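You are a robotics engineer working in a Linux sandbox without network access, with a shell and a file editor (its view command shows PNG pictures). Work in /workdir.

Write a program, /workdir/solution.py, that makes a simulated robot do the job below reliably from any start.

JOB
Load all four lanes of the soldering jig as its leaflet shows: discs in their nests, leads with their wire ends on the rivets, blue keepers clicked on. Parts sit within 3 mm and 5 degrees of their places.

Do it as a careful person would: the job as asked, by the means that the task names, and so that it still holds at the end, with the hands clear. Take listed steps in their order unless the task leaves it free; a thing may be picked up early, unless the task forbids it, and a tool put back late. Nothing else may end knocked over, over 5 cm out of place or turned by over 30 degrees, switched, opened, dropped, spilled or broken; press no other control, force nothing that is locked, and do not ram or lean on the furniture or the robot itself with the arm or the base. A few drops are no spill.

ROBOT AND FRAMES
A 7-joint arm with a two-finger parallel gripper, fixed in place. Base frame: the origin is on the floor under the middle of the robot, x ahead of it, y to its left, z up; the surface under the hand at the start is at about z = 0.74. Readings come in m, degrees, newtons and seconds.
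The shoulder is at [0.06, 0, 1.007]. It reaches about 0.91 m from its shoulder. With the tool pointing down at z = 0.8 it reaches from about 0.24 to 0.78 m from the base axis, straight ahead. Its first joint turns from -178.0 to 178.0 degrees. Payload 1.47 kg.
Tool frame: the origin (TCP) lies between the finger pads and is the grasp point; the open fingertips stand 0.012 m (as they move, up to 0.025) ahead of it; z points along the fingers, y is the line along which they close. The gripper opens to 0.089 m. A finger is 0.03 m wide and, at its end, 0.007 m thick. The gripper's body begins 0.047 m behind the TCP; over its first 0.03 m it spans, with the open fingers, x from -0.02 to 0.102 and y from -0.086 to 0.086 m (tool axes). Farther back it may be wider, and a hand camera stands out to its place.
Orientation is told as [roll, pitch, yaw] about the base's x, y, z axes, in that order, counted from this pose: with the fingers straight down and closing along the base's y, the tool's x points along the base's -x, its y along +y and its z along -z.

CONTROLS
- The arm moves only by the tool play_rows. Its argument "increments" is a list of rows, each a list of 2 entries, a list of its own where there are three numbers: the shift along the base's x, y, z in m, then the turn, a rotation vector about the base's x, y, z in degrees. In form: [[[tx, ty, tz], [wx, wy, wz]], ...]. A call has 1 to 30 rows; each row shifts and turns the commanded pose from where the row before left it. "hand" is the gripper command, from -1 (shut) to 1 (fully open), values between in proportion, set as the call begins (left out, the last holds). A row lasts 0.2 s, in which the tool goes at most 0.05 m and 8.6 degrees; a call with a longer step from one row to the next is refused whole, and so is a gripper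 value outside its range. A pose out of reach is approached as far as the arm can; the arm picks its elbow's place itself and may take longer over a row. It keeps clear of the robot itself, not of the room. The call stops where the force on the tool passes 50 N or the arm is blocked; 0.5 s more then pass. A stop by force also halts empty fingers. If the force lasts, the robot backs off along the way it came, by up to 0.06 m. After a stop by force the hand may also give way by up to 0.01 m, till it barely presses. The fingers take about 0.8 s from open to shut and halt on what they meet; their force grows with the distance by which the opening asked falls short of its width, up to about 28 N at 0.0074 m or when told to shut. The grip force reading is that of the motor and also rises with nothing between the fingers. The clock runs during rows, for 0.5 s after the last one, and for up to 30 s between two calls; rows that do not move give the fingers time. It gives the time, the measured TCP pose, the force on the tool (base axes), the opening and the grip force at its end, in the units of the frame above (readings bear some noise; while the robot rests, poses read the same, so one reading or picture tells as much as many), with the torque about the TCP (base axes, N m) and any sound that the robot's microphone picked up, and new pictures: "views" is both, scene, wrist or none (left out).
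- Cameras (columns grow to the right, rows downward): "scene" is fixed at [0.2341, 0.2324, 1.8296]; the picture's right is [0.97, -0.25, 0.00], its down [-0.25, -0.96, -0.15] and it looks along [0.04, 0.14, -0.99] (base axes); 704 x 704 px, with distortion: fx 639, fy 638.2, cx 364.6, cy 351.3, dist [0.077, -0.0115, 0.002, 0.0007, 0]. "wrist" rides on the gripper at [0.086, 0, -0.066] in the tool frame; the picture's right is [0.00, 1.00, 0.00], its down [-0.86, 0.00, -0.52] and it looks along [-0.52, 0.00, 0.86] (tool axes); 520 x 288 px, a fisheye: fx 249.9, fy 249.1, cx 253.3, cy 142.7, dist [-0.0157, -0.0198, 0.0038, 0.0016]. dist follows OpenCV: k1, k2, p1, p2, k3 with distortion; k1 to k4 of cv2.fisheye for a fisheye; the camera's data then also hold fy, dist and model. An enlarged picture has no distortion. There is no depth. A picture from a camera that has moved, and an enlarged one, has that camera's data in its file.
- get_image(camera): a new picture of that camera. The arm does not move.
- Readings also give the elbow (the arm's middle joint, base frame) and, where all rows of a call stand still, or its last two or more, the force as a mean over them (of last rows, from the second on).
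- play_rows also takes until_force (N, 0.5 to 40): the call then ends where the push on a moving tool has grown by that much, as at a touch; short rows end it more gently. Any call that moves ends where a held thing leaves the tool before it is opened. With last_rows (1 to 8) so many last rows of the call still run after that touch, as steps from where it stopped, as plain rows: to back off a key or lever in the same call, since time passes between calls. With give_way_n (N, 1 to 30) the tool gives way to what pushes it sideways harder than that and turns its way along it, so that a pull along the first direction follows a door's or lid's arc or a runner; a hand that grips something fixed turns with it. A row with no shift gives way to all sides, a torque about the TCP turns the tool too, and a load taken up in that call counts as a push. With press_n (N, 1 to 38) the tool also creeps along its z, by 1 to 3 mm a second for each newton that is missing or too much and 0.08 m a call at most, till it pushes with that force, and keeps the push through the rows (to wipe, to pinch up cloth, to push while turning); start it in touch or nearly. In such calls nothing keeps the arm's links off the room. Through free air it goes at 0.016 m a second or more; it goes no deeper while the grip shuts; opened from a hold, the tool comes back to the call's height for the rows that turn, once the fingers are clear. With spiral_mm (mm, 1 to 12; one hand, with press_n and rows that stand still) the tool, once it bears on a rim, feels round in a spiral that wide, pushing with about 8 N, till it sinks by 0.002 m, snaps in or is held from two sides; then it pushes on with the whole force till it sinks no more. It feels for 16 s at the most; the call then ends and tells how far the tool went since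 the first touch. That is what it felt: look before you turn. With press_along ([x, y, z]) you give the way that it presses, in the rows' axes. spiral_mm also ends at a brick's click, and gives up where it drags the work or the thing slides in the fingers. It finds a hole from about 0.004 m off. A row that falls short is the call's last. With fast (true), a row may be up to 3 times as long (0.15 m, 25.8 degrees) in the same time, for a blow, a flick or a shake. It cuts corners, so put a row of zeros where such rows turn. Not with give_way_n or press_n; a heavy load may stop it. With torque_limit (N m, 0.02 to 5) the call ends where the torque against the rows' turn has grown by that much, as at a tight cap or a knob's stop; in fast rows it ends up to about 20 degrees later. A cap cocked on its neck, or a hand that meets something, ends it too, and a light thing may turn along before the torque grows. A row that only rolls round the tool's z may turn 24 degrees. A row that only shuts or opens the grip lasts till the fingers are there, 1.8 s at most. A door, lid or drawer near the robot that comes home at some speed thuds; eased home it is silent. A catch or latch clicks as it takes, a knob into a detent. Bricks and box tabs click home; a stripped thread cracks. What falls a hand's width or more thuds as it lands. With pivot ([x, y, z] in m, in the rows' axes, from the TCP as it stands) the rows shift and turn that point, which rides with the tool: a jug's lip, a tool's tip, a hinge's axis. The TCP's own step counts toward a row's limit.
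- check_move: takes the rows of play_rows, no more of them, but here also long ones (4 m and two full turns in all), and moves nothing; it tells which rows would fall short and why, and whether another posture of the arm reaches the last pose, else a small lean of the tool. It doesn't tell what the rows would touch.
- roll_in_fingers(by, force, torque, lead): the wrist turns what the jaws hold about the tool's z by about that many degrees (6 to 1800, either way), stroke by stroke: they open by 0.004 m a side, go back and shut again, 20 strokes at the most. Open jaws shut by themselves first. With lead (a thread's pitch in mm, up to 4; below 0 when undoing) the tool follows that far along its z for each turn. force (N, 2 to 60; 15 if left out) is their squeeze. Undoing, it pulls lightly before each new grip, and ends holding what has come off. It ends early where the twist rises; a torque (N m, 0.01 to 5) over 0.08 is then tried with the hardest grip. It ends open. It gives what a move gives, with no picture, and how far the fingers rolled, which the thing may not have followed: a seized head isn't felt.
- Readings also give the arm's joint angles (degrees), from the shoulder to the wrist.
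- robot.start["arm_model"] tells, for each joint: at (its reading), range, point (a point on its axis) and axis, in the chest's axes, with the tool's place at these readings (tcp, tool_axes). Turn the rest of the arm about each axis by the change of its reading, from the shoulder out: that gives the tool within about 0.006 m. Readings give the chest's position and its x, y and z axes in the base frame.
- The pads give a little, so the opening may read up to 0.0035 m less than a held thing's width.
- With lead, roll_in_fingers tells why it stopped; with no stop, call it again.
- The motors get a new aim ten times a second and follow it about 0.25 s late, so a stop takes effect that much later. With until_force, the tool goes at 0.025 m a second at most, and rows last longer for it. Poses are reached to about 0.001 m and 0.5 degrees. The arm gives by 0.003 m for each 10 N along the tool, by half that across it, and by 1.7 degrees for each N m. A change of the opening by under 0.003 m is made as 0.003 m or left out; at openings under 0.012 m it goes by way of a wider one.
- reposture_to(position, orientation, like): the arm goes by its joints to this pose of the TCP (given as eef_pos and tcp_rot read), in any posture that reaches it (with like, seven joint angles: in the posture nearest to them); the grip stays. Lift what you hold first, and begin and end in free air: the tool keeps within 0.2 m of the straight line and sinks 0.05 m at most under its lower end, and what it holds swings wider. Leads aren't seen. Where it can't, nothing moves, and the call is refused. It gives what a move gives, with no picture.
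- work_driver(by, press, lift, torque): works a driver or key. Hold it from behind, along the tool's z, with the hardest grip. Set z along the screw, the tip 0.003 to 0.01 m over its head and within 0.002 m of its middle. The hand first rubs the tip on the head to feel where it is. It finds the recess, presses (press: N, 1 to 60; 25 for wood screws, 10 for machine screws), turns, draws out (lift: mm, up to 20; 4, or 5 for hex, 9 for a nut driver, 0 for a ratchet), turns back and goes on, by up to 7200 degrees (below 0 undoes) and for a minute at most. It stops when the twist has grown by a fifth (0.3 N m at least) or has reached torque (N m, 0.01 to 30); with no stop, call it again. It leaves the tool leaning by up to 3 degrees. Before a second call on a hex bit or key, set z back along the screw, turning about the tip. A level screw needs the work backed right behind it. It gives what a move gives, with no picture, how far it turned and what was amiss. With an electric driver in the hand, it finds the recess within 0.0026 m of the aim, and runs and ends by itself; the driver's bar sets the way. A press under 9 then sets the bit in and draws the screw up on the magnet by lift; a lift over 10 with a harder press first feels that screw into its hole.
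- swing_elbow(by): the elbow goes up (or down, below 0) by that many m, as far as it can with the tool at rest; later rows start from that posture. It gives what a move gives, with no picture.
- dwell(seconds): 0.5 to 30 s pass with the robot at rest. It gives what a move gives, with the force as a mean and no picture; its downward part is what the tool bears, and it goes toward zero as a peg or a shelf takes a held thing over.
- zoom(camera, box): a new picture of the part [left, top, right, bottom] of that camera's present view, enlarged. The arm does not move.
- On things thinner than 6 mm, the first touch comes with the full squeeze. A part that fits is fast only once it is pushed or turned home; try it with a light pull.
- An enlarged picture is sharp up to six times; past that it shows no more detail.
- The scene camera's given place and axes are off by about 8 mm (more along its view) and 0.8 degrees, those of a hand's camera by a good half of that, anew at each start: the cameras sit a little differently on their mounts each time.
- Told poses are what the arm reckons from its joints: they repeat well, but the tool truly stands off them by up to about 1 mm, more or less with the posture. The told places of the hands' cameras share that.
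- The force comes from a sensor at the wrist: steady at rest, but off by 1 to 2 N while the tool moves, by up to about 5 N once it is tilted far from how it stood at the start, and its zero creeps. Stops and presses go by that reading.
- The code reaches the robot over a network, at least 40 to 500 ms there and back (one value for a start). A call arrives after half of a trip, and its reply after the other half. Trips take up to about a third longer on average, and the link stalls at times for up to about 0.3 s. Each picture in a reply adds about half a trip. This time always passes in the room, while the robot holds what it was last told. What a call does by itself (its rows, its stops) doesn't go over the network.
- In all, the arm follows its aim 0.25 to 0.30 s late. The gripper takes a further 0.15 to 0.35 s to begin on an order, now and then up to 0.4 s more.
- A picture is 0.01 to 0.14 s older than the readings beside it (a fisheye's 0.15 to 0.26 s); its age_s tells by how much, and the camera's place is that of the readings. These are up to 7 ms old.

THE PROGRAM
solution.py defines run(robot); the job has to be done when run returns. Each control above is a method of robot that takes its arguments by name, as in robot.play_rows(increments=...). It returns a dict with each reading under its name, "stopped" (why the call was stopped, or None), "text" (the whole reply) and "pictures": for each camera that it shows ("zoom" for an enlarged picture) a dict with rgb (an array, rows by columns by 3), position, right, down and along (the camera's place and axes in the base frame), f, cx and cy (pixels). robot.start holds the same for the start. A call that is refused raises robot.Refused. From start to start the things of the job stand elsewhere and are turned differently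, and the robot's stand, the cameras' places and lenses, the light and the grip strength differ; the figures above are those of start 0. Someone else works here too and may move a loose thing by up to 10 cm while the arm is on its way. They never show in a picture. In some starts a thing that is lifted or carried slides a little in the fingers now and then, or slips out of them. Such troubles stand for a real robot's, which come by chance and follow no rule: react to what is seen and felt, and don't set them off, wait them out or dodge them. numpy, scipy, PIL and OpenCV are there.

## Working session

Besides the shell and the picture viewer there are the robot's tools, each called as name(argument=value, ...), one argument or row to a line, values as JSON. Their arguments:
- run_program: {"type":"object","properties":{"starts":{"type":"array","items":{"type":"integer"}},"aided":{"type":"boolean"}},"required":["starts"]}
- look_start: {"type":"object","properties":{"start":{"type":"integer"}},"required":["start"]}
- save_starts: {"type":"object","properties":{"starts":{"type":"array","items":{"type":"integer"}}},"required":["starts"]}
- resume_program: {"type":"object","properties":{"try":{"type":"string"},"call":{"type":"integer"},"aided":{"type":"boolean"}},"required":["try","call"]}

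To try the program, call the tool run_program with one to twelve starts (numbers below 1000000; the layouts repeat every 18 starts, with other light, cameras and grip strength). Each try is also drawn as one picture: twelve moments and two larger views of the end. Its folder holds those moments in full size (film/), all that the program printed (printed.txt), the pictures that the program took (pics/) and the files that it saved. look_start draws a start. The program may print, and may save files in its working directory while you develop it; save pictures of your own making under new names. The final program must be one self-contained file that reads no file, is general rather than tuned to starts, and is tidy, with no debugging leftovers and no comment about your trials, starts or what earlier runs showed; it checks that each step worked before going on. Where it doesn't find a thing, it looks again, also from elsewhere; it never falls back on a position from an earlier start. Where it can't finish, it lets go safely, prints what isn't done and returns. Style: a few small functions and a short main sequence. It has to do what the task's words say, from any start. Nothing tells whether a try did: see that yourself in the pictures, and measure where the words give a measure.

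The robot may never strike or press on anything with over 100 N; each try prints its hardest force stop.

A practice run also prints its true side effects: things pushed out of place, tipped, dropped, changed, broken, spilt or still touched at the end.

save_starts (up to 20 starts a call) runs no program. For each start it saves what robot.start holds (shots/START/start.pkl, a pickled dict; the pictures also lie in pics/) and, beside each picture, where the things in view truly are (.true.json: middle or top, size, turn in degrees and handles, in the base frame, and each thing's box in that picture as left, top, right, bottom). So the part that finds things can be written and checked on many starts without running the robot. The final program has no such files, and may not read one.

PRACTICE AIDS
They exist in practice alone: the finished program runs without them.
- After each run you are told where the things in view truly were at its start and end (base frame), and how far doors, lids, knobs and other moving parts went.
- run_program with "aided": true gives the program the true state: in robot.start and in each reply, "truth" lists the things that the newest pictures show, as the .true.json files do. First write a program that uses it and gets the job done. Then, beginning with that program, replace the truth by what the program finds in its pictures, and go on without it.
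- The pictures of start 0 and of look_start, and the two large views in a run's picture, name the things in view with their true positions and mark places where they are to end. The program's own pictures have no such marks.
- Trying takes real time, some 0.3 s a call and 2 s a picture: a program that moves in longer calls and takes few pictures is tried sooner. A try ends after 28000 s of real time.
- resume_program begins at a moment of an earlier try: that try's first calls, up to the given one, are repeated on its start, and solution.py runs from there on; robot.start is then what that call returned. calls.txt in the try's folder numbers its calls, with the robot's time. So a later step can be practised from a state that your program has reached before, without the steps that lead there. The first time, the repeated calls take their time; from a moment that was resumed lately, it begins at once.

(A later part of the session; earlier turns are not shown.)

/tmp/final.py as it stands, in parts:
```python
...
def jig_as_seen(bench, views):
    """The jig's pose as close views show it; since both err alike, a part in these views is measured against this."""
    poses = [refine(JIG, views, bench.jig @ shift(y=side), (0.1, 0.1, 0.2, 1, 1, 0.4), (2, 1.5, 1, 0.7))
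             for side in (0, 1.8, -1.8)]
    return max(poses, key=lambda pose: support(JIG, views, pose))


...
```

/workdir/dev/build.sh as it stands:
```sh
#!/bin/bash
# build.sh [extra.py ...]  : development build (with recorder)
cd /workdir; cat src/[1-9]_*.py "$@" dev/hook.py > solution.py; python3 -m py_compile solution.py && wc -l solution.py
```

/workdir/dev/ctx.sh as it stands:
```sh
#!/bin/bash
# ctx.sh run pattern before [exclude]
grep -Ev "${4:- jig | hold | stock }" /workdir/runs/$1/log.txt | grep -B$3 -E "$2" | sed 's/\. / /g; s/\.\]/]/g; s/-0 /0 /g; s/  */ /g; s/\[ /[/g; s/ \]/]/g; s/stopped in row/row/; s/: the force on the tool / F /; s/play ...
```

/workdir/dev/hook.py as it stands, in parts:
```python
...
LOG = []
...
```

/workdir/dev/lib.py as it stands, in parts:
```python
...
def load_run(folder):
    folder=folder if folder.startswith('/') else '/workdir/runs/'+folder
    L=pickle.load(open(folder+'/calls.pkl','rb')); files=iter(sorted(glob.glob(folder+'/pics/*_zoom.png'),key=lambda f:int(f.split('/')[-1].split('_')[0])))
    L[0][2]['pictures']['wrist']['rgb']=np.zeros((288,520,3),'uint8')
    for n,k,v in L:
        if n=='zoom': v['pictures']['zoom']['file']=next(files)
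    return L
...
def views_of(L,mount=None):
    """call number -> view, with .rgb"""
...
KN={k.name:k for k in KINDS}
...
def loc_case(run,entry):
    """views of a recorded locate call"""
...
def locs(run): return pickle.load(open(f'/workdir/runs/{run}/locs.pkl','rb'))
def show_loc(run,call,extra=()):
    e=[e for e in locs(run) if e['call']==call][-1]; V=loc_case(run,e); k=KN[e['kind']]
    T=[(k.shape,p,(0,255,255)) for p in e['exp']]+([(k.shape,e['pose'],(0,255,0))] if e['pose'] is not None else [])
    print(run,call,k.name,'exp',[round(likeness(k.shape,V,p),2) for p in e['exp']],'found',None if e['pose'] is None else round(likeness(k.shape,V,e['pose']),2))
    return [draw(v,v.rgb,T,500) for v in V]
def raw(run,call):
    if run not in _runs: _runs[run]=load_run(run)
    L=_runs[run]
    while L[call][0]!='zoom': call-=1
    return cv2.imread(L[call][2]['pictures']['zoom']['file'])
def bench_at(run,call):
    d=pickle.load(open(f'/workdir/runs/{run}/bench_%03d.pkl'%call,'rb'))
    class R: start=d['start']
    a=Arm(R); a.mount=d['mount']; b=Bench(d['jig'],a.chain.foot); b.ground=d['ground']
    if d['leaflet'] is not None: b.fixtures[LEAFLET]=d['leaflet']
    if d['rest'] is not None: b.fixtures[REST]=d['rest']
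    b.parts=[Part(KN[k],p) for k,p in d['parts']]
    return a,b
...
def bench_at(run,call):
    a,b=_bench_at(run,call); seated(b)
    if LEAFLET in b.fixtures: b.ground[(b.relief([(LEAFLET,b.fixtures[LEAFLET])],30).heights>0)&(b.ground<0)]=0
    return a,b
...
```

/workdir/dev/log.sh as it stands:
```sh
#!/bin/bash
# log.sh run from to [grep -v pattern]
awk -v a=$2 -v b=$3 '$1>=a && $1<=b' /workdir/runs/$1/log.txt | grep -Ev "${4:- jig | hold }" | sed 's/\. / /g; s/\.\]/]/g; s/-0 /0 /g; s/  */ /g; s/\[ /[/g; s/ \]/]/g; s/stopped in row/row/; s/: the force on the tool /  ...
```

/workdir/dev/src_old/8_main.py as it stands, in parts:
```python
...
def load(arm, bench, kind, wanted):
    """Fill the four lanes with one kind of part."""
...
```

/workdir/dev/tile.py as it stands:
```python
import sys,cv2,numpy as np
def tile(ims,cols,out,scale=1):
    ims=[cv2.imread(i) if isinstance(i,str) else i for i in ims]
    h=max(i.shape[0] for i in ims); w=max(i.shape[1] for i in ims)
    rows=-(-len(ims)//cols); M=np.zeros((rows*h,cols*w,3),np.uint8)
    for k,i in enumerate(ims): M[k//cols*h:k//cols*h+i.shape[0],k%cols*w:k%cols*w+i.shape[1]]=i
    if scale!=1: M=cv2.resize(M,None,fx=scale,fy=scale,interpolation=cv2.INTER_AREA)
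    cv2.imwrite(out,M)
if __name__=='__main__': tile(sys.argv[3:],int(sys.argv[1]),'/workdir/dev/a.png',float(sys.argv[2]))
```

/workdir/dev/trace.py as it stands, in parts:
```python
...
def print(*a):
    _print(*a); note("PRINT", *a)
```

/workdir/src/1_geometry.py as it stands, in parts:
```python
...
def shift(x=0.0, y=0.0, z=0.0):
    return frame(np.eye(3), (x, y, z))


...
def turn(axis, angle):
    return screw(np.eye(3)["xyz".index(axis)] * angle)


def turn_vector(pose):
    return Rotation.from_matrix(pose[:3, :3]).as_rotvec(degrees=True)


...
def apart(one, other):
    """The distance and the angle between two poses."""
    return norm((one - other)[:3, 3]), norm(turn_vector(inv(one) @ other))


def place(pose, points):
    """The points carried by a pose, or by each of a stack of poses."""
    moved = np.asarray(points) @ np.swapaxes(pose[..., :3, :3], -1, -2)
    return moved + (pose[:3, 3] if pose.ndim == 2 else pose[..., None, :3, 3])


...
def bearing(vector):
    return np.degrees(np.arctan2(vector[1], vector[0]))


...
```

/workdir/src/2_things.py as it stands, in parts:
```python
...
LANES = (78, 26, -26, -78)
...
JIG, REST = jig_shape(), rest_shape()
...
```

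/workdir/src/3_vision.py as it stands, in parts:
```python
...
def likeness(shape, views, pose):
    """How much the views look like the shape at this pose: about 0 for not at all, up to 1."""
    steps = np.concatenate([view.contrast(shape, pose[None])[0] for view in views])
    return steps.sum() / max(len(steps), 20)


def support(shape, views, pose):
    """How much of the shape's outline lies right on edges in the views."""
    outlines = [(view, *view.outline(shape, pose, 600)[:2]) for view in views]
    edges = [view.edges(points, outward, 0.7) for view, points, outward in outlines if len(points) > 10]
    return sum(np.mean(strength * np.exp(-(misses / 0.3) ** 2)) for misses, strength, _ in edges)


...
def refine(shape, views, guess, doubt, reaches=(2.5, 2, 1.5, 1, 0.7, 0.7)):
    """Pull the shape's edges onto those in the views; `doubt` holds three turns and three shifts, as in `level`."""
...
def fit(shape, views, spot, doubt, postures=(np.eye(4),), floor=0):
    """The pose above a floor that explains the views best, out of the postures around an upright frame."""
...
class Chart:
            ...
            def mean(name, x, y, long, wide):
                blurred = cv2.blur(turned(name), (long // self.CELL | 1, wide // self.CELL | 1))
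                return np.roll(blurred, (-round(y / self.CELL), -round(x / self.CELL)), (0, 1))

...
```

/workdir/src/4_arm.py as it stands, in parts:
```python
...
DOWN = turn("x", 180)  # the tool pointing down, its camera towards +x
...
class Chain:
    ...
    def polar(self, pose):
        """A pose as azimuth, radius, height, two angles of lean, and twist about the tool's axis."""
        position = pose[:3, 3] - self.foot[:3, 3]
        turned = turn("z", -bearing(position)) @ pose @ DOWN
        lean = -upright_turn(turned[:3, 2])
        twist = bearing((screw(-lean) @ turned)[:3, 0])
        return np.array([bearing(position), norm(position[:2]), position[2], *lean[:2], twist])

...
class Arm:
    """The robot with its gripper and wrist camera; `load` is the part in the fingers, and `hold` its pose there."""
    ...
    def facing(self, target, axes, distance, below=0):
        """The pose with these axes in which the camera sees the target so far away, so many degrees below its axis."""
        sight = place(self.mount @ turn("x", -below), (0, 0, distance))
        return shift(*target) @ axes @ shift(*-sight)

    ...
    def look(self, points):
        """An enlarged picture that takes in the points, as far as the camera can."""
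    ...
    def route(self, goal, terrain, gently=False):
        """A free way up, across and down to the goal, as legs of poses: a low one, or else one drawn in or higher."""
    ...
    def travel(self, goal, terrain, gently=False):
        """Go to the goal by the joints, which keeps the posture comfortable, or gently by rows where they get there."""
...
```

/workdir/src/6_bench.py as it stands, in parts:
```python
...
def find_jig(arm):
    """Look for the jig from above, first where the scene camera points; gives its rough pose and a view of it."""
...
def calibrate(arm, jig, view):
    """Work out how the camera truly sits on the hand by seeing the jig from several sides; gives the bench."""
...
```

```bash
cd /workdir; for r in 142 143 147 144; do echo == $r; dev/ctx.sh 029_start$r "lifted cleanly" 3 | tail -8;  grep -A6 "lifted cleanly" runs/029_start$r/log.txt | grep -E "examine|MOVE" | head -3 | cut -c1-150; done; echo; dev/log.sh 029_start147 440 600 " stock "; dev/log.sh 029_start145 334 400 " stock "
```

```text
== 142
 145.9 examine #103 disc [0.6 0.2 0.2] [0.6 -0.4 0.8] tilt 0 like 0.86
 155.1 examine #110 disc [0.7 -1.2 0] [0 0 1.1] tilt 0 like 0.95
 155.1 MOVE disc c3.0 o14 lane None t0>0 pick [730 21 -27 75] put [544 1 -34 38] from [180 -240 0] to [-15 -214]
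 164.2 !! the disc could not be lifted cleanly.
 194.4  examine #135 disc [-0.6 -1.1 -0. ] [ 0. -0.  1.] tilt 0 like 0.83
 194.4 MOVE disc c1.9 o14 lane None t0>0 pick [721  -8  -9 141] put [ 515    3  -12 -164] from [ 181 -257    0] to [ -15 -214]
== 143
 165.2 examine #101 disc [-0.5 -0.4 0.3] [0.7 -0.5 0.5] tilt 0 like 0.80
 174.7 examine #108 disc [-0.3 -1 0] [0 0 0.1] tilt 0 like 0.93
 174.7 MOVE disc c0.0 o14 lane -78 t0>0 pick [561 -25 -10 -67] put [727 -1 -27 -1] from [-75 -153 0] to [85 -78]
 186.0 !! the disc could not be lifted cleanly.
 214.8  examine #133 disc [-0.6 -1.  -0. ] [-0.  -0.  -0.2] tilt 0 like 0.92
 214.8 MOVE disc c0.0 o14 lane -78 t0>0 pick [517 -25  -9 -70] put [727  -1 -27  -1] from [-123 -178    0] to [ 85 -78]
== 147
 84.5 examine #50 disc [-0.2 1.7 -0.9] [0.1 -1.2 0.1] tilt 1 like 0.82
 94.2 examine #58 disc [2 -0.5 0] [0 0 -0.6] tilt 0 like 0.88
 94.2 MOVE disc c0.0 o14 lane 26 t0>0 pick [537 26 -8 72] put [516 3 -27 7] from [43 -182 0] to [85 26]
 105.2 !! the disc could not be lifted cleanly.
 136.1  examine #84 disc [ 0.   2.3 -0. ] [-0.  -0.  -0.6] tilt 0 like 0.87
 136.1 MOVE disc c0.0 o14 lane 26 t0>0 pick [362 -27   1 -91] put [516   3 -27   7] from [-234 -222    0] to [85 26]
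== 144
 606.8 call 354  {'press_n': 32} None [0.3828, 0.4991, 0.8207] [-8.3, -13.1, 30.1] snap
 617.5 examine #362 keeper [0 1.2 -0.7] [-0.6 0 0] tilt 90 like 0.66
 617.5 MOVE keeper c5.1 o14 lane None t90>0 pick [732 4 -15 -165] put [525 0 -47 0] from [149 -213 6] to [-60 -195]
 643.0 !! the keeper could not be lifted cleanly.
 673.7  examine #386 keeper [-0.   0.4 -0.7] [ 0.4 -0.  -0. ] tilt 90 like 0.69
 673.7 MOVE keeper c0.0 o14 lane None t90>0 pick [ 558    0    0 -160] put [532   0 -62   0] from [ -29 -240    6] to [ -55 -176]

 441.1 examine #304 lead [1.1 0.6 0] [0 0 -0.8] tilt 1 like 0.65
 441.1 jig [0 0 0] [0 0 -0]
 441.1 MOVE lead c0.1 o14 lane 78 t1>0 pick [622 0 -1 -166] put [310 0 0 3] from [266 255 10] to [-184 78]
 451.8 picked w 9.1 [0.8 0 0.1] [0.2 0.1 -0.3]
 459.8 hold #313 [0 0.7 0] [0 0 -0.8] w 9.1
 459.8 jig [-0.7 -0.1 0.2] [-0.1 0 0]
 462.6 call 315  {uf3} row 5 F [0.3682, -0.0153, 0.8005] [-0.1, -0.1, -0.3]
 466.9 call 318  {uf3} row 8 F [0.367, -0.0161, 0.791] [-0.2, -0.1, 0.0]
 475.0 examine #327 lead [1.8 -1 0.1] [0 0 0] tilt 0 like 0.64
 475.0 jig [-1.4 -1.5 0.1] [-0.1 0 -0.1]
 475.0 PRINT Setback: the lead does not sit in its place.
 489.1 SURVEY #338 LLLlkkkkDDDD
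 503.2 examine #344 lead [-3 -0.1 -0.6] [0 0 0] tilt 0 like 0.64
 503.2 jig [-1.6 -1.9 -0.1] [-0.1 0 -0.2]
 513.2 SURVEY #353 LLLLkkkkDDDD
 525.8 examine #359 lead [-0.4 -0.5 -1] [0 -0.4 -0.3] tilt 0 like 0.63
 525.8 jig [0.8 -1.4 0.1] [0 0 0]
 533.0 examine #365 lead [3.2 -0.5 -0.4] [0 -0.5 -0.2] tilt 0 like 0.60
 533.0 jig [0.2 -2 -0.3] [-0.1 0 -0.1]
 540.6 examine #371 lead [-0.2 0 0.6] [0 0.4 0.1] tilt 0 like 0.64
 540.6 jig [-0.2 -1.7 0.2] [-0.1 0 -0.1]
 540.6 PRINT Setback: a lead has been knocked out of its place.
 553.1 SURVEY #382 LlLLkkkkDDDD
 565.1 examine #388 lead [-4.1 0 -0.1] [-9.9 0.1 0] tilt 9 like 0.70
 565.1 jig [-0.1 -1.9 0.1] [-0.1 0 -0.2]
 574.0 SURVEY #397 LLLLkkkkDDDD
 586.9 examine #403 lead [0.1 -0.7 0] [0 0 -0.2] tilt 0 like 0.63
 586.9 jig [1 -1.7 0] [0 0 -0.1]
 594.6 examine #409 lead [-0.6 -0.5 0] [0 -0.1 -0.1] tilt 0 like 0.62
 594.6 jig [0.2 -1.7 -0.1] [-0.1 0 -0.1]
 334.2 examine #212 lead [-1.6 -0.5 0] [0 0 -0] tilt 1 like 0.71
 334.2 jig [0 0 0] [0 0 0]
 334.2 MOVE lead c0.1 o14 lane 26 t1>0 pick [685 1 1 -35] put [530 0 0 -8] from [-152 345 10] to [-185 26]
 343.7 picked w 9.1 [0.1 0 -0.1] [-0.1 -0.1 -0.1]
 348.0 hold #220 [0 0.8 0] [0 0 -0.2] w 9.1
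 348.0 jig [-0.5 -0.5 -0.5] [0 0 -0]
 352.1 call 222  {uf3} row 8 F [0.3782, 0.4226, 0.7895] [0.2, 0.3, 0.7]
 362.5 examine #231 lead [2.6 -0.4 0] [0 0.4 -0.1] tilt 0 like 0.69
 362.5 jig [-0.4 -0.6 -0.4] [0 0 0]
 362.5 PRINT Setback: the lead does not sit in its place.
 375.9 SURVEY #242 LLllkkkkDDDD
 389.1 examine #248 lead [0 -0.8 0] [0 0 0.4] tilt 1 like 0.64
 389.1 jig [-0.2 0.3 -0.5] [0 0 0]
 389.1 MOVE lead c0.1 o14 lane 78 t1>0 pick [683 -1 -1 156] put [540 0 0 -14] from [109 112 20] to [-185 77]
```

```bash
cd /workdir; cat > dev/q1.py <<'E'
exec(open('/workdir/dev/lib.py').read())
r='029_start139'
tile([raw(r,92)]+show_loc(r,103)+show_loc(r,120)[:1]+[raw(r,c) for c in (143,)]+[raw(r,236)],3,'/workdir/dev/a.png',0.9)
E
export OMP_NUM_THREADS=1 OPENBLAS_NUM_THREADS=1; python3 dev/q1.py; dev/log.sh 029_start139 90 170 " stock "; dev/log.sh 029_start139 370 450 " stock "
```

```text
029_start139 103 disc exp [np.float32(0.38)] found 0.78
029_start139 120 disc exp [np.float32(0.35)] found 0.69
 97.0 examine #57 disc [-2.1 2.2 0] [0 0 0.8] tilt 0 like 0.93
 97.0 jig [0 0 0] [0 0 0]
 97.0 MOVE disc c0.0 o14 lane 26 t0>0 pick [535 26 6 102] put [560 1 -27 2] from [0 -226 0] to [85 25]
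 108.8 picked w 28.1 [0.1 0 0.6] [0 -0.1 0.1]
 115.0 hold #66 [1.2 0.1 1.6] [0 0 -0.5] w 28.1
 115.0 jig [0.3 -2.8 0.8] [0 -0.1 0]
 119.2 call 68  {uf3} row 8 F [0.6179, -0.0197, 0.8006] [-0.4, 0.1, 0.9]
 128.9 examine #77 disc [-0.2 -2.5 -1.2] [-0.4 -0.5 0] tilt 0 like 0.75
 128.9 jig [0.6 -2.8 -0.6] [0 0.1 0.4]
 136.7 examine #83 disc [1.8 1.8 0] [0 0 -0.5] tilt 0 like 0.85
 136.7 jig [0 -1.7 1.1] [-0.1 0 0.1]
 136.7 MOVE disc c1.2 o14 lane -26 t0>0 pick [479 -3 27 7] put [564 4 -27 -172] from [-22 -167 0] to [85 -26]
 147.2 picked w 28.1 [-0.1 0 -0.1] [0.1 -0.1 0]
 155.6 hold #92 [-0.6 -0.9 -0.3] [0 0 2.3] w 28.1
 155.6 jig [-1.6 -2.6 0.1] [-0.2 -0.1 0]
 160.1 call 94  {uf3} row 8 F [0.6183, -0.0715, 0.8001] [-0.4, 0.4, 0.5]
 169.7 examine #103 disc [0.5 -2 -0.4] [1.3 -4.8 0.5] tilt 4 like 0.78
 169.7 jig [-0.7 -2.2 -0.5] [-0.1 0.1 0.1]
 169.7 PRINT Setback: the disc does not sit in its place.
 374.3 examine #217 disc [-3.7 -0.1 0.4] [1.4 14.3 -2.2] tilt 21 like 0.74
 374.3 jig [-0.7 -1.6 0] [0 -0.1 0]
 374.3 MOVE disc c1.2 o4 lane -26 t21>0 pick [562 6 -1 -123] put [564 4 -27 -172] from [78 -37 25] to [85 -26]
 390.6 picked w 28.1 [0.3 0 0.8] [-0.3 0 0]
 394.8 hold #225 [0.3 1.1 -0.4] [0 0 -4] w 28.1
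 394.8 jig [-1.4 -2.5 0] [-0.2 -0.1 0]
 399.2 call 227  {uf3} row 8 F [0.6177, -0.0719, 0.8008] [-0.1, 0.9, 0.9]
 409.8 examine #236 disc [0.1 -1.9 0] [0.7 -4.8 -0.5] tilt 4 like 0.69
 409.8 jig [-0.9 -1.8 0.3] [0 -0.1 -0.1]
 409.8 PRINT Setback: the disc does not sit in its place.
 424.3 SURVEY #247 llllkkkkDDDd
 437.8 examine #253 disc [-1.2 -0.2 0.8] [-0.5 4.7 0] tilt 0 like 0.84
 437.8 jig [0 -2.6 0.3] [0 -0.1 0.3]
 447.3 SURVEY #262 llllkkkkDDDD
```

View /workdir/dev/a.png

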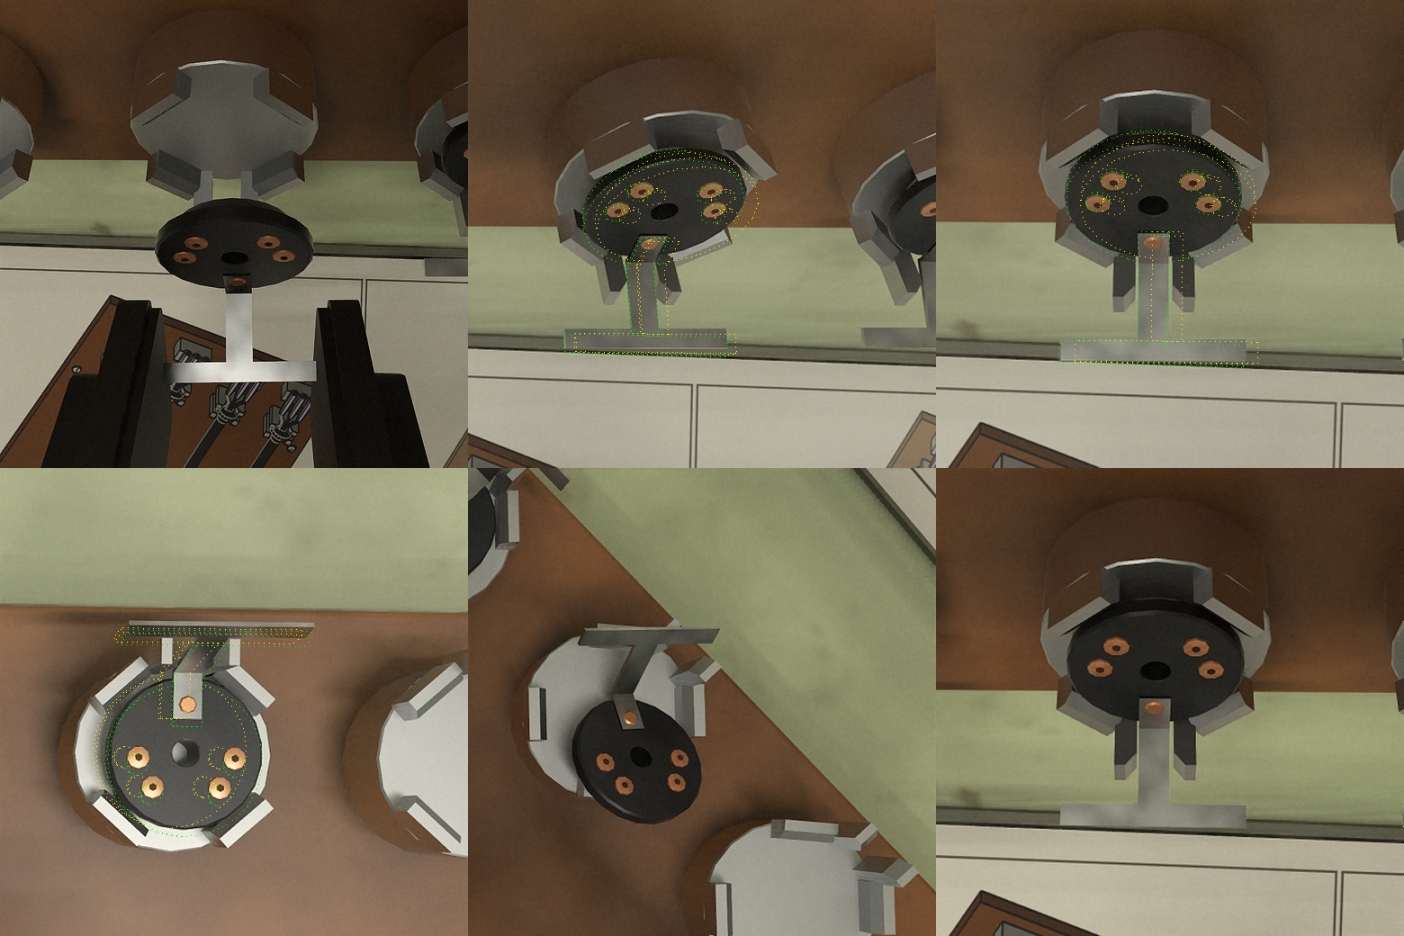

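```bash
cd /workdir; cat > dev/q3.py <<'E'
exec(open('/workdir/dev/lib.py').read())
from copy import copy
def behind(v,th):
    w=copy(v); w.covers=v.covers+th; return w
for run in sys.argv[1:]:
    fs=sorted(glob.glob(f'/workdir/runs/{run}/bench_*.pkl'))
    if not fs: continue
    a,b=bench_at(run,int(fs[0][-7:-4]))
    for e in locs(run):
        if not e['exp']: continue
        k=KN[e['kind']]; m=shift(*k.shape.middle)
        near=[shift(y=y)@s for y in LANES for s in k.seats if apart(b.jig@shift(y=y)@s@m,e['pose']@m)[0]<12 and apart(b.jig@shift(y=y)@s,e['pose'])[1]<40]
        if not near: continue
        V=loc_case(run,e); jig=jig_as_seen(b,[behind(v,[(k.shape,e['pose'])]) for v in V]); seat=jig@near[0]
        def off(p):
            o=inv(seat@m)@p@m; return o[:3,3],turn_vector(o)
        W=[behind(v,[(JIG,jig@shift(z=-0.3))]) for v in V]
        p1=refine(k.shape,V,seat,(1,1,1.5,1,1,0.7),(1.5,1,0.7,0.7))
        p2=refine(k.shape,W,seat,(1,1,1.5,1,1,0.7),(1.5,1,0.7,0.7))
        o=off(e['pose']); bad=not(norm(o[0])<k.tolerance and norm(o[1]/k.askew)<1)
        r=dict(run=run,call=e['call'],kind=k.name,bad=bad,o=o,o1=off(p1),o2=off(p2),l=[likeness(k.shape,V,p) for p in (e['pose'],p1,p2)],lw=[likeness(k.shape,W,p) for p in (e['pose'],p1,p2)],s=[support(k.shape,W,p) for p in (e['pose'],p1,p2)],jig=(inv(b.jig)@jig)[:3,3])
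        pickle.dump(r,open('/workdir/dev/q3/%s_%d.pkl'%(run,e['call']),'wb'))
E
mkdir -p dev/q3; export OMP_NUM_THREADS=1 OPENBLAS_NUM_THREADS=1; (cd runs; ls -d 029_* 028_* 027_* 026_*) > /tmp/rs; time (cat /tmp/rs | xargs -P2 -n4 timeout 500 python3 dev/q3.py); ls dev/q3 | wc -l
```

```text
730
real	3m14.888s
user	6m4.477s
sys	0m2.421s
```

```bash
cd /workdir; cat > dev/q4.py <<'E'
import glob,pickle,numpy as np
np.set_printoptions(precision=1,suppress=True,linewidth=200)
R=[pickle.load(open(f,'rb')) for f in sorted(glob.glob('/workdir/dev/q3/*.pkl'))]
f=lambda o:'%s %s'%(o[0].round(1),o[1].round(0))
for k in ('disc','lead','keeper'):
    G=[r for r in R if r['kind']==k and not r['bad']]
    print(k,len(G))
    for key in ('o','o1','o2'):
        A=np.array([np.r_[r[key]] for r in G]); print('  ',key,'mean',A.mean(0),'sd',A.std(0),'max',abs(A).max(0))
    L=np.array([r['l'] for r in G]); W=np.array([r['lw'] for r in G]); print('   l1-l0 pct',np.percentile(100*(L[:,1]-L[:,0]),[0,1,10,50,90,100]),'lw2-lw0',np.percentile(100*(W[:,2]-W[:,0]),[0,1,10,50,90,100]))
    for r in R:
        if r['kind']==k and r['bad']: print(('  %s %d %s | %s l %s lw %s'%(r['run'].replace('_start','_'),r['call'],f(r['o']),f(r['o2']),(100*np.array(r['l'])).round().astype(int),(100*np.array(r['lw'])).round().astype(int))).replace('. ',' ').replace('.]',']').replace('  ',' ').replace('  ',' '))
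E
python3 dev/q4.py
```

```text
disc 351
   o mean [-0.2  0.   0.3  0.2 -0.6  0.1] sd [0.6 0.4 0.3 0.4 0.6 0.6] max [1.6 1.6 1.6 3.7 3.1 3.4]
   o1 mean [-0.1  0.1  0.3  0.1 -0.3  0. ] sd [0.5 0.4 0.3 0.2 0.6 0.6] max [1.2 1.5 1.7 0.9 2.7 3.5]
   o2 mean [-0.1  0.1  0.3  0.1 -0.3  0. ] sd [0.5 0.4 0.3 0.2 0.6 0.6] max [1.2 1.5 1.7 0.9 2.7 3.5]
   l1-l0 pct [-31.2  -9.7  -2.6  -0.2   0.2   4.7] lw2-lw0 [-32.6  -9.2  -2.6  -0.2   0.3   3.2]
 027_3 176 [0.2 0 2.2] [-0 -2 -2] | [0.2 0.1 2 ] [-0 -2 -2] l [84 81 81] lw [84 81 81]
 028_12 574 [-0.4 0.5 -0.9] [-0 -3 -5] | [-0.1 0.5 -0.7] [ 0 0 -4] l [74 72 72] lw [73 72 72]
 028_12 580 [-0.2 0.5 0.1] [ 0 -1 -5] | [-0.2 0.5 0 ] [ 0 -0 -4] l [82 82 82] lw [82 82 81]
 028_12 597 [-0.9 0.5 -0.2] [-0 -0 -5] | [-0.3 0.2 -0.4] [ 1 -1 -3] l [69 71 71] lw [69 71 71]
 028_1 149 [2.1 0.1 1.6] [-0 -1 0] | [0.5 0 1.5] [ 1 -0 0] l [62 58 58] lw [63 58 58]
 028_1 166 [ 1.5 -1.4 -1.6] [ 1 -3 -0] | [-0.2 -0.7 0.2] [ 1 -1 0] l [66 57 57] lw [65 56 56]
 028_1 453 [-0.7 0.5 0.2] [ 0 -3 -4] | [-0.1 0.4 0.3] [ 0 -0 -4] l [79 73 73] lw [79 73 73]
 028_1 459 [-0.3 0.4 0.4] [ 1 -3 -4] | [-0.1 0.4 0.6] [ 0 -1 -4] l [70 69 69] lw [70 69 69]
 028_1 497 [-0.7 0.6 -0 ] [ 0 -3 -4] | [-0.2 0.5 0.1] [ 0 -0 -4] l [81 75 75] lw [81 75 75]
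 028_5 572 [ 0 -0.6 0.4] [ 0 -1 5] | [ 0 -0.6 0.4] [-0 -0 5] l [83 83 83] lw [83 83 83]
 028_5 578 [ 0 -0.6 0.4] [ 0 -0 5] | [ 0 -0.6 0.3] [ 0 -0 5] l [81 80 80] lw [81 80 80]
 028_5 595 [-0 -0.6 0.5] [ 0 -2 6] | [-0 -0.5 0.3] [-0 -1 5] l [81 80 80] lw [81 80 80]
 028_7 109 [-8.3 3.8 2.5] [ 2 4 -13] | [ 0.6 -0.1 -0.3] [-0 0 -0] l [71 15 15] lw [71 14 14]
 028_7 132 [-7.8 2.8 2.7] [ 6 6 -17] | [-0.1 -0.3 -0.1] [ 0 -1 -1] l [72 12 12] lw [72 12 12]
 028_7 155 [-5.5 1.9 2.5] [ 8 12 -30] | [ 0.1 -0.3 -0.1] [-0 -1 0] l [77 26 25] lw [77 25 25]
 028_9 240 [-7.7 4.3 7.1] [ 0 -2 -1] | [-0.9 -0.1 0.9] [ 0 -2 -1] l [74 55 55] lw [74 55 55]
 029_139 103 [ 0.2 -0.2 0.4] [ 1 -5 0] | [ 0 -0.1 0.2] [-0 -3 0] l [78 79 77] lw [78 79 80]
 029_139 120 [-1.9 -1.7 1.1] [-3 -1 -0] | [-0.4 0.2 0.3] [ 0 -0 0] l [69 36 37] lw [69 36 37]
 029_139 193 [-9.6 5.8 2.8] [ 8 2 28] | [ 0.1 -0.2 -0.1] [-0 -1 -1] l [72 10 10] lw [72 9 9]
 029_139 236 [ 0.2 -0.1 -0.3] [ 1 -5 -0] | [-0.4 -0.1 0.2] [ 0 -2 -1] l [69 70 69] lw [68 69 68]
 029_139 286 [-1.9 -0.2 -1.6] [ 0 1 -0] | [-0.9 -0.1 -0.9] [-0 1 -1] l [80 69 68] lw [80 71 70]
lead 226
   o mean [-0.1 -0.   0.1 -0.3  0.1 -0.1] sd [0.6 0.4 0.4 2.1 0.2 0.2] max [ 1.8  1.1  1.6 13.3  0.8  0.5]
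   o1 mean [-0.1 -0.   0.1  0.   0.2 -0.1] sd [0.4 0.4 0.3 0.1 0.1 0.1] max [1.  1.  1.  0.2 0.6 0.5]
   o2 mean [-0.1 -0.   0.1  0.   0.2 -0.1] sd [0.4 0.4 0.3 0.1 0.2 0.1] max [1.  1.  1.  0.3 0.6 0.5]
   l1-l0 pct [-9.7 -6.5 -3.8 -0.6  2.3  6.6] lw2-lw0 [-8.5 -7.4 -4.  -0.7  1.9  6. ]
 026_135 364 [3.2 0.5 0.1] [ 0 -0 -0] | [-0.2 0.5 -0 ] [ 0 0 -0] l [65 64 63] lw [66 64 62]
 029_145 231 [ 3 -0.1 -0.4] [-0 0 -0] | [-0.7 -0 -0.2] [ 0 0 -0] l [69 70 68] lw [69 69 68]
 029_147 327 [3.1 0.5 0.1] [0 0 0] | [-0.2 0.5 0.1] [0 0 0] l [64 60 60] lw [67 62 62]
 029_147 365 [3.1 0.8 1 ] [ 0 -0 -0] | [-0 0.9 0.6] [0 0 0] l [60 61 60] lw [62 64 63]
 029_147 371 [3.2 0.8 0.4] [ 0 -0 0] | [-0.4 0.8 0.3] [ 0 0 -0] l [64 65 64] lw [67 66 66]
keeper 127
   o mean [ 0.  -0.   1.   0.   0.1  0.1] sd [0.4 0.3 0.6 0.4 1.2 0.5] max [1.4 0.6 1.6 1.2 3.1 3.2]
   o1 mean [ 0.  -0.   0.9  0.1 -0.1  0.1] sd [0.3 0.3 0.5 0.3 0.8 0.4] max [0.8 0.7 1.5 1.3 1.9 1.5]
   o2 mean [ 0.  -0.   0.9  0.1 -0.1  0.1] sd [0.3 0.3 0.5 0.3 0.8 0.4] max [0.8 0.7 1.5 1.3 1.9 1.5]
   l1-l0 pct [-6.3 -2.7 -0.5  0.1  0.9  4.2] lw2-lw0 [-6.  -2.7 -0.5  0.1  1.   4.2]
```

```bash
cd /workdir; cat > dev/q5.py <<'E'
import glob,pickle,numpy as np
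np.set_printoptions(precision=1,suppress=True,linewidth=200)
R=[pickle.load(open(f,'rb')) for f in sorted(glob.glob('/workdir/dev/q3/*.pkl'))]
for run in sorted({r['run'] for r in R}):
    if run[:3] not in ('026','029'): continue
    b=pickle.load(open(sorted(glob.glob(f'/workdir/runs/{run}/bench_*.pkl'))[0],'rb'))
    A=np.array([r['jig'] for r in R if r['run']==run])
    print(run,b['jig'][:3,3],'%.2f'%np.degrees(np.arctan2(b['jig'][1,0],b['jig'][0,0])),'seen',A.mean(0),'sd',A.std(0),'mount',b['mount'][:3,3])
E
python3 dev/q5.py; grep -n "call\|reposture\|zoom" runs/029_start139/calls.txt | head -30 | cut -c1-100
```

```text
026_start124 [400.8 407.9 739.7] 44.84 seen [ 0.1 -0.1  0.1] sd [0.3 0.2 0.2] mount [ 89.3   0.7 -72. ]
026_start126 [436.3 443.3 740.5] 45.09 seen [ 0.  -0.1 -0. ] sd [0.2 0.5 0.2] mount [ 84.8   5.5 -74.2]
026_start127 [471.4 478.6 739.9] 45.03 seen [-0.1 -0.2 -0.1] sd [0.2 0.2 0.2] mount [ 87.8   1.1 -63.1]
026_start128 [435.  372.  740.5] 44.93 seen [-0.2 -0.1 -0. ] sd [0.1 0.3 0.1] mount [ 88.5  -4.7 -68.5]
026_start129 [472.5 -94.5 740.3] 0.04 seen [-0.  -0.3  0. ] sd [0.1 0.1 0.2] mount [ 88.8  -0.1 -73.2]
026_start130 [521.5   4.8 740.5] -0.14 seen [-0.3 -0.1 -0. ] sd [0.3 0.5 0.2] mount [ 90.5   4.9 -72.2]
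026_start131 [471.8 355.5 739.8] 0.02 seen [-0.1 -0.3  0.1] sd [0.2 0.2 0.3] mount [ 95.7  -2.4 -63.6]
026_start132 [471.9 408.2 740.5] 45.03 seen [-0.3 -0.4 -0.2] sd [0.2 0.3 0.4] mount [ 76.6   4.1 -57.8]
026_start133 [472.3 -45.3 740.2] 0.01 seen [-0.3 -0.1  0.2] sd [0.2 0.2 0.2] mount [ 93.9  -3.  -71.5]
026_start134 [472.2 479.  740.3] 45.06 seen [ 0.1 -0.2 -0. ] sd [0.2 0.3 0.2] mount [ 86.    3.5 -62.8]
026_start135 [436.3 442.1 740.6] 44.51 seen [-0.3 -0.   0.1] sd [0.6 1.  0.2] mount [ 86.1   1.9 -64.5]
026_start136 [522.1   4.7 741.3] -0.04 seen [-0.3 -0.1  0.1] sd [0.3 0.2 0.2] mount [ 88.1   3.  -77.7]
029_start137 [365.8 442.9 741.2] 44.88 seen [-0.4 -0.   0.3] sd [0.2 0.5 0.3] mount [ 83.9   1.6 -64.5]
029_start138 [521.4 -94.3 739.9] 0.24 seen [-0.1 -0.2  0.1] sd [0.3 0.2 0.3] mount [ 91.4   0.3 -71.8]
029_start139 [522.7 -44.5 738.7] 0.63 seen [ 0.1 -1.4  0. ] sd [0.7 1.3 0.5] mount [ 88.9   2.3 -59.6]
029_start140 [400.7 408.  741.1] 45.02 seen [-0.2 -0.3 -0.2] sd [0.2 0.2 0.1] mount [ 89.1  -2.  -67.9]
029_start141 [542.9 336.8 740.4] 44.71 seen [-0.3  0.1  0. ] sd [0.4 0.5 0.1] mount [ 86.    5.3 -69.1]
029_start142 [400.4 408.2 739.9] 44.89 seen [-0.1  0.1 -0.1] sd [0.3 0.3 0.2] mount [ 82.   -0.3 -63. ]
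029_start143 [435.8 514.2 740.2] 45.25 seen [-0.1 -0.7  0. ] sd [0.4 0.6 0.3] mount [ 88.7   0.6 -61.4]
029_start144 [437.8 443.2 740.5] 44.77 seen [ 0.   0.2 -0. ] sd [0.3 0.5 0.2] mount [ 80.6  -4.2 -64.4]
029_start145 [471.1 479.4 739.8] 44.79 seen [ 0.1 -0.1 -0.3] sd [0.5 0.4 0.3] mount [ 80.   -8.1 -63.9]
029_start146 [436.4 373.5 741.9] 45.35 seen [-0.1 -0.6  0. ] sd [0.5 0.7 0.2] mount [ 89.    5.4 -66.4]
029_start147 [473.8 -94.7 739.4] -0.39 seen [-0.1 -0.1  0. ] sd [0.8 1.5 0.4] mount [ 90.5   2.1 -70.8]
029_start148 [522.    5.5 740.2] -0.32 seen [-0.3 -0.1  0.1] sd [0.5 0.6 0.3] mount [ 90.7  -3.3 -77.3]
2:2 4.7 s reposture_to
4:4 5.8 s zoom
5:5 6.1 s zoom
6:6 11.8 s reposture_to
8:8 13.3 s zoom
9:9 16.9 s reposture_to
11:11 18.4 s zoom
12:12 21.8 s reposture_to
14:14 23.3 s zoom
16:16 27.1 s reposture_to
18:18 28.6 s zoom
19:19 28.9 s zoom
20:20 31.2 s reposture_to
22:22 32.7 s zoom
23:23 33.0 s zoom
24:24 49.5 s reposture_to
26:26 51.0 s zoom
27:27 52.5 s reposture_to
29:29 54.1 s zoom
32:32 59.5 s reposture_to
38:38 72.1 s zoom
44:44 81.4 s reposture_to
46:46 82.9 s zoom
47:47 84.4 s reposture_to
49:49 85.9 s zoom
51:51 91.9 s reposture_to
53:53 93.4 s zoom
55:55 95.7 s reposture_to
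57:57 97.3 s zoom
60:60 101.7 s reposture_to
```

```bash
cd /workdir; cat > dev/q6.py <<'E'
exec(open('/workdir/dev/lib.py').read())
for run in sys.argv[1:]:
    L=load_run(run)[:24]; a,V=views_of(L); ks=sorted(V)
    b=pickle.load(open(sorted(glob.glob(f'/workdir/runs/{run}/bench_*.pkl'))[0],'rb')); jig,mount=b['jig'],b['mount']
    print(run,ks,'yaw %.2f'%bearing(jig[:3,0]),(inv(a.told_mount)@mount)[:3,3],turn_vector(inv(a.told_mount)@mount))
    for k in ks:
        v=V[k]; v.camera=v.tool@mount
        s=fit(JIG,[v],jig,(0.5,0.5,0.6,5,5,6)); o=inv(jig@shift(-60,0,20))@s@shift(-60,0,20)
        print('   ',k,o[:3,3],turn_vector(o),'like %.2f sup %.2f'%(likeness(JIG,[v],s),support(JIG,[v],s)),a.chain.polar(v.tool).round())
E
export OMP_NUM_THREADS=1 OPENBLAS_NUM_THREADS=1; python3 dev/q6.py 029_start139 029_start147 026_start135 029_start140
```

```text
029_start139 [4, 5, 8, 11, 14, 18, 19, 22, 23] yaw 0.63 [ 2.82 -5.64  5.38] [-0.39  0.45 -0.53]
    4 [ 0.41 -0.02  0.21] [0.02 0.02 0.02] like 0.54 sup 0.41 [ -14.  302. 1157.    0.  -28.    0.]
    5 [ 0.43 -0.22  0.01] [-0.45  0.27  0.05] like 0.45 sup 0.49 [ -14.  302. 1157.    0.  -28.    0.]
    8 [-0.25 -0.22 -0.01] [-0.51 -0.12 -0.12] like 0.44 sup 0.53 [-14. 386. 938.  25.  -2.  84.]
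    11 [ 0.04 -0.04 -0.14] [ 0.12 -0.05 -0.06] like 0.42 sup 0.53 [ -6. 420. 946.   0.  -0.   1.]
    14 [-0.17  0.32 -0.36] [ 0.41 -0.07  0.14] like 0.43 sup 0.51 [  2. 386. 937. -25.  -4. -82.]
    18 [0. 0. 0.] [0. 0. 0.] like 0.00 sup 0.00 [  20.  374. 1162.  -10.  -27.  -20.]
    19 [2.99 0.69 0.91] [0.06 0.25 0.01] like 0.39 sup 0.33 [  20.  374. 1162.  -10.  -27.  -20.]
    22 [ 0.15 -1.    0.29] [-0.67  0.16 -0.04] like 0.54 sup 0.37 [ -25.  313. 1162.   12.  -25.   26.]
    23 [ 0.01 -1.36  0.13] [-0.24  0.18  0.02] like 0.48 sup 0.44 [ -25.  313. 1162.   12.  -25.   26.]
029_start147 [4, 5, 8, 11, 14, 18, 19, 22, 23] yaw -0.39 [ 2.   -1.35 -6.07] [0.01 0.11 1.01]
    4 [ 0.82 -0.21 -0.03] [-0.09 -0.7   0.15] like 0.54 sup 0.59 [   2.  379. 1159.   -0.  -28.   -0.]
    5 [0.43 0.19 0.01] [ 0.1  -0.37  0.09] like 0.42 sup 0.34 [   2.  379. 1159.   -0.  -28.   -0.]
    8 [-0.15 -0.22 -0.16] [-0.19  0.   -0.1 ] like 0.42 sup 0.50 [-24. 348. 928.  25.  -1.  87.]
    11 [-0.   -0.03 -0.29] [-0.38 -0.16 -0.03] like 0.41 sup 0.49 [-15. 387. 934.   0.   0.   2.]
    14 [-0.19  0.11  0.14] [ 0.03 -0.27  0.05] like 0.41 sup 0.47 [ -6. 349. 927. -25.  -3. -82.]
    18 [0. 0. 0.] [ 0.  0. -0.] like 0.00 sup 0.00 [  15.  318. 1152.   -7.  -27.  -15.]
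    19 [-0.1   0.13  0.68] [ 0.24 -0.04 -0.08] like 0.39 sup 0.32 [  15.  318. 1152.   -7.  -27.  -15.]
    22 [ 1.23 -2.32  0.55] [-0.45  0.21 -0.08] like 0.55 sup 0.37 [ -37.  294. 1152.   17.  -22.   37.]
    23 [ 1.22 -2.58  1.02] [-0.11  0.5  -0.09] like 0.45 sup 0.44 [ -37.  294. 1152.   17.  -22.   37.]
026_start135 [4, 5, 8, 11, 14, 18, 19, 22, 23] yaw 44.51 [ 2.14 -0.59  1.99] [ 0.19  0.1  -0.06]
    4 [-0.02  0.31  0.26] [-0.23  0.08 -0.01] like 0.48 sup 0.34 [  50.  409. 1158.    0.  -28.   -0.]
    5 [-0.04  0.11  1.11] [ 0.5   0.29 -0.  ] like 0.45 sup 0.31 [  50.  409. 1158.    0.  -28.   -0.]
    8 [ 0.18 -0.15 -0.  ] [0.08 0.06 0.01] like 0.43 sup 0.40 [ 44. 495. 936.  25.  -4.  81.]
    11 [-0.08  0.03 -0.15] [-0.29 -0.07  0.  ] like 0.36 sup 0.42 [ 51. 537. 944.  -0.  -0.  -0.]
    14 [-0.05 -0.17  0.09] [ 0.02  0.05 -0.03] like 0.39 sup 0.42 [ 57. 501. 935. -25.  -4. -82.]
    18 [ 0. -0.  0.] [ 0.  0. -0.] like 0.00 sup 0.00 [  70.  520. 1160.  -12.  -25.  -26.]
    19 [-0.89 -0.59 -0.43] [ 0.37  0.2  -0.06] like 0.35 sup 0.28 [  70.  520. 1160.  -12.  -25.  -26.]
    22 [0.43 0.06 0.59] [-0.37  0.21  0.07] like 0.51 sup 0.31 [  40.  399. 1161.    3.  -28.    5.]
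    23 [ 0.38 -0.35  1.1 ] [0.03 0.44 0.11] like 0.48 sup 0.41 [  40.  399. 1161.    3.  -28.    5.]
029_start140 [4, 5, 8, 11, 14, 18, 19, 22, 23] yaw 45.02 [-1.59 -1.14 -2.2 ] [-0.33 -0.13  0.23]
    4 [-0.04  0.03  1.33] [-0.01  0.35  0.04] like 0.49 sup 0.34 [  54.  301. 1157.   -0.  -28.    0.]
    5 [-0.3   0.09  0.98] [0.01 0.14 0.04] like 0.45 sup 0.30 [  54.  301. 1157.   -0.  -28.    0.]
    8 [ 0.11 -0.03 -0.32] [-0.14  0.04  0.01] like 0.38 sup 0.36 [ 43. 451. 934.  25.  -4.  82.]
    11 [-0.11 -0.15 -0.02] [-0.15 -0.21  0.03] like 0.31 sup 0.36 [ 51. 489. 940.   0.  -0.  -0.]
    14 [ 0.09 -0.03 -0.35] [-0.2   0.1  -0.04] like 0.37 sup 0.35 [ 58. 448. 932. -25.  -3. -83.]
    18 [ 0. -0.  0.] [ 0.  0. -0.] like 0.00 sup 0.00 [  72.  474. 1157.  -13.  -25.  -27.]
    19 [ 0.64 -0.67 -0.09] [ 0.59  0.62 -0.29] like 0.35 sup 0.22 [  72.  474. 1157.  -13.  -25.  -27.]
    22 [ 0.14 -0.39  0.43] [-0.14  0.21  0.08] like 0.48 sup 0.26 [  38.  355. 1157.    4.  -28.    7.]
    23 [ 0.25 -0.65  3.22] [1.1  0.57 0.08] like 0.48 sup 0.35 [  38.  355. 1157.    4.  -28.    7.]
```

```bash
cd /workdir; cat > dev/t_cal.py <<'E'


def run(robot):
    arm = Arm(robot)
    jig, view = find_jig(arm)
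    bench = calibrate(arm, jig, view); jig = bench.jig
    outward = bearing((jig - arm.chain.foot)[:3, 3]); taken = []
    for twist, lean, x, y in ((0, 0, -70, 120), (0, 0, -70, -120), (75, 10, -70, -110), (-75, 10, -70, 110), (0, 0, -170, 0), (0, 25, 0, 0), (0, 25, -70, 130), (0, 25, -70, -130)):
        pose = arm.facing(place(jig, (x, y, 0)), turn("z", outward + twist) @ turn("y", -lean) @ DOWN, 290, -8)
        terrain = bench.terrain()
        if arm.route(pose, terrain):
            arm.travel(pose, terrain)
            arm.look(place(jig, JIG.corners)); taken.append((len(LOG) - 1, twist, lean, x, y))
    import pickle; pickle.dump(dict(taken=taken, jig=jig, mount=arm.mount), open("cal.pkl", "wb"))
E
dev/build.sh dev/t_cal.py
```

```text
1691 solution.py
```

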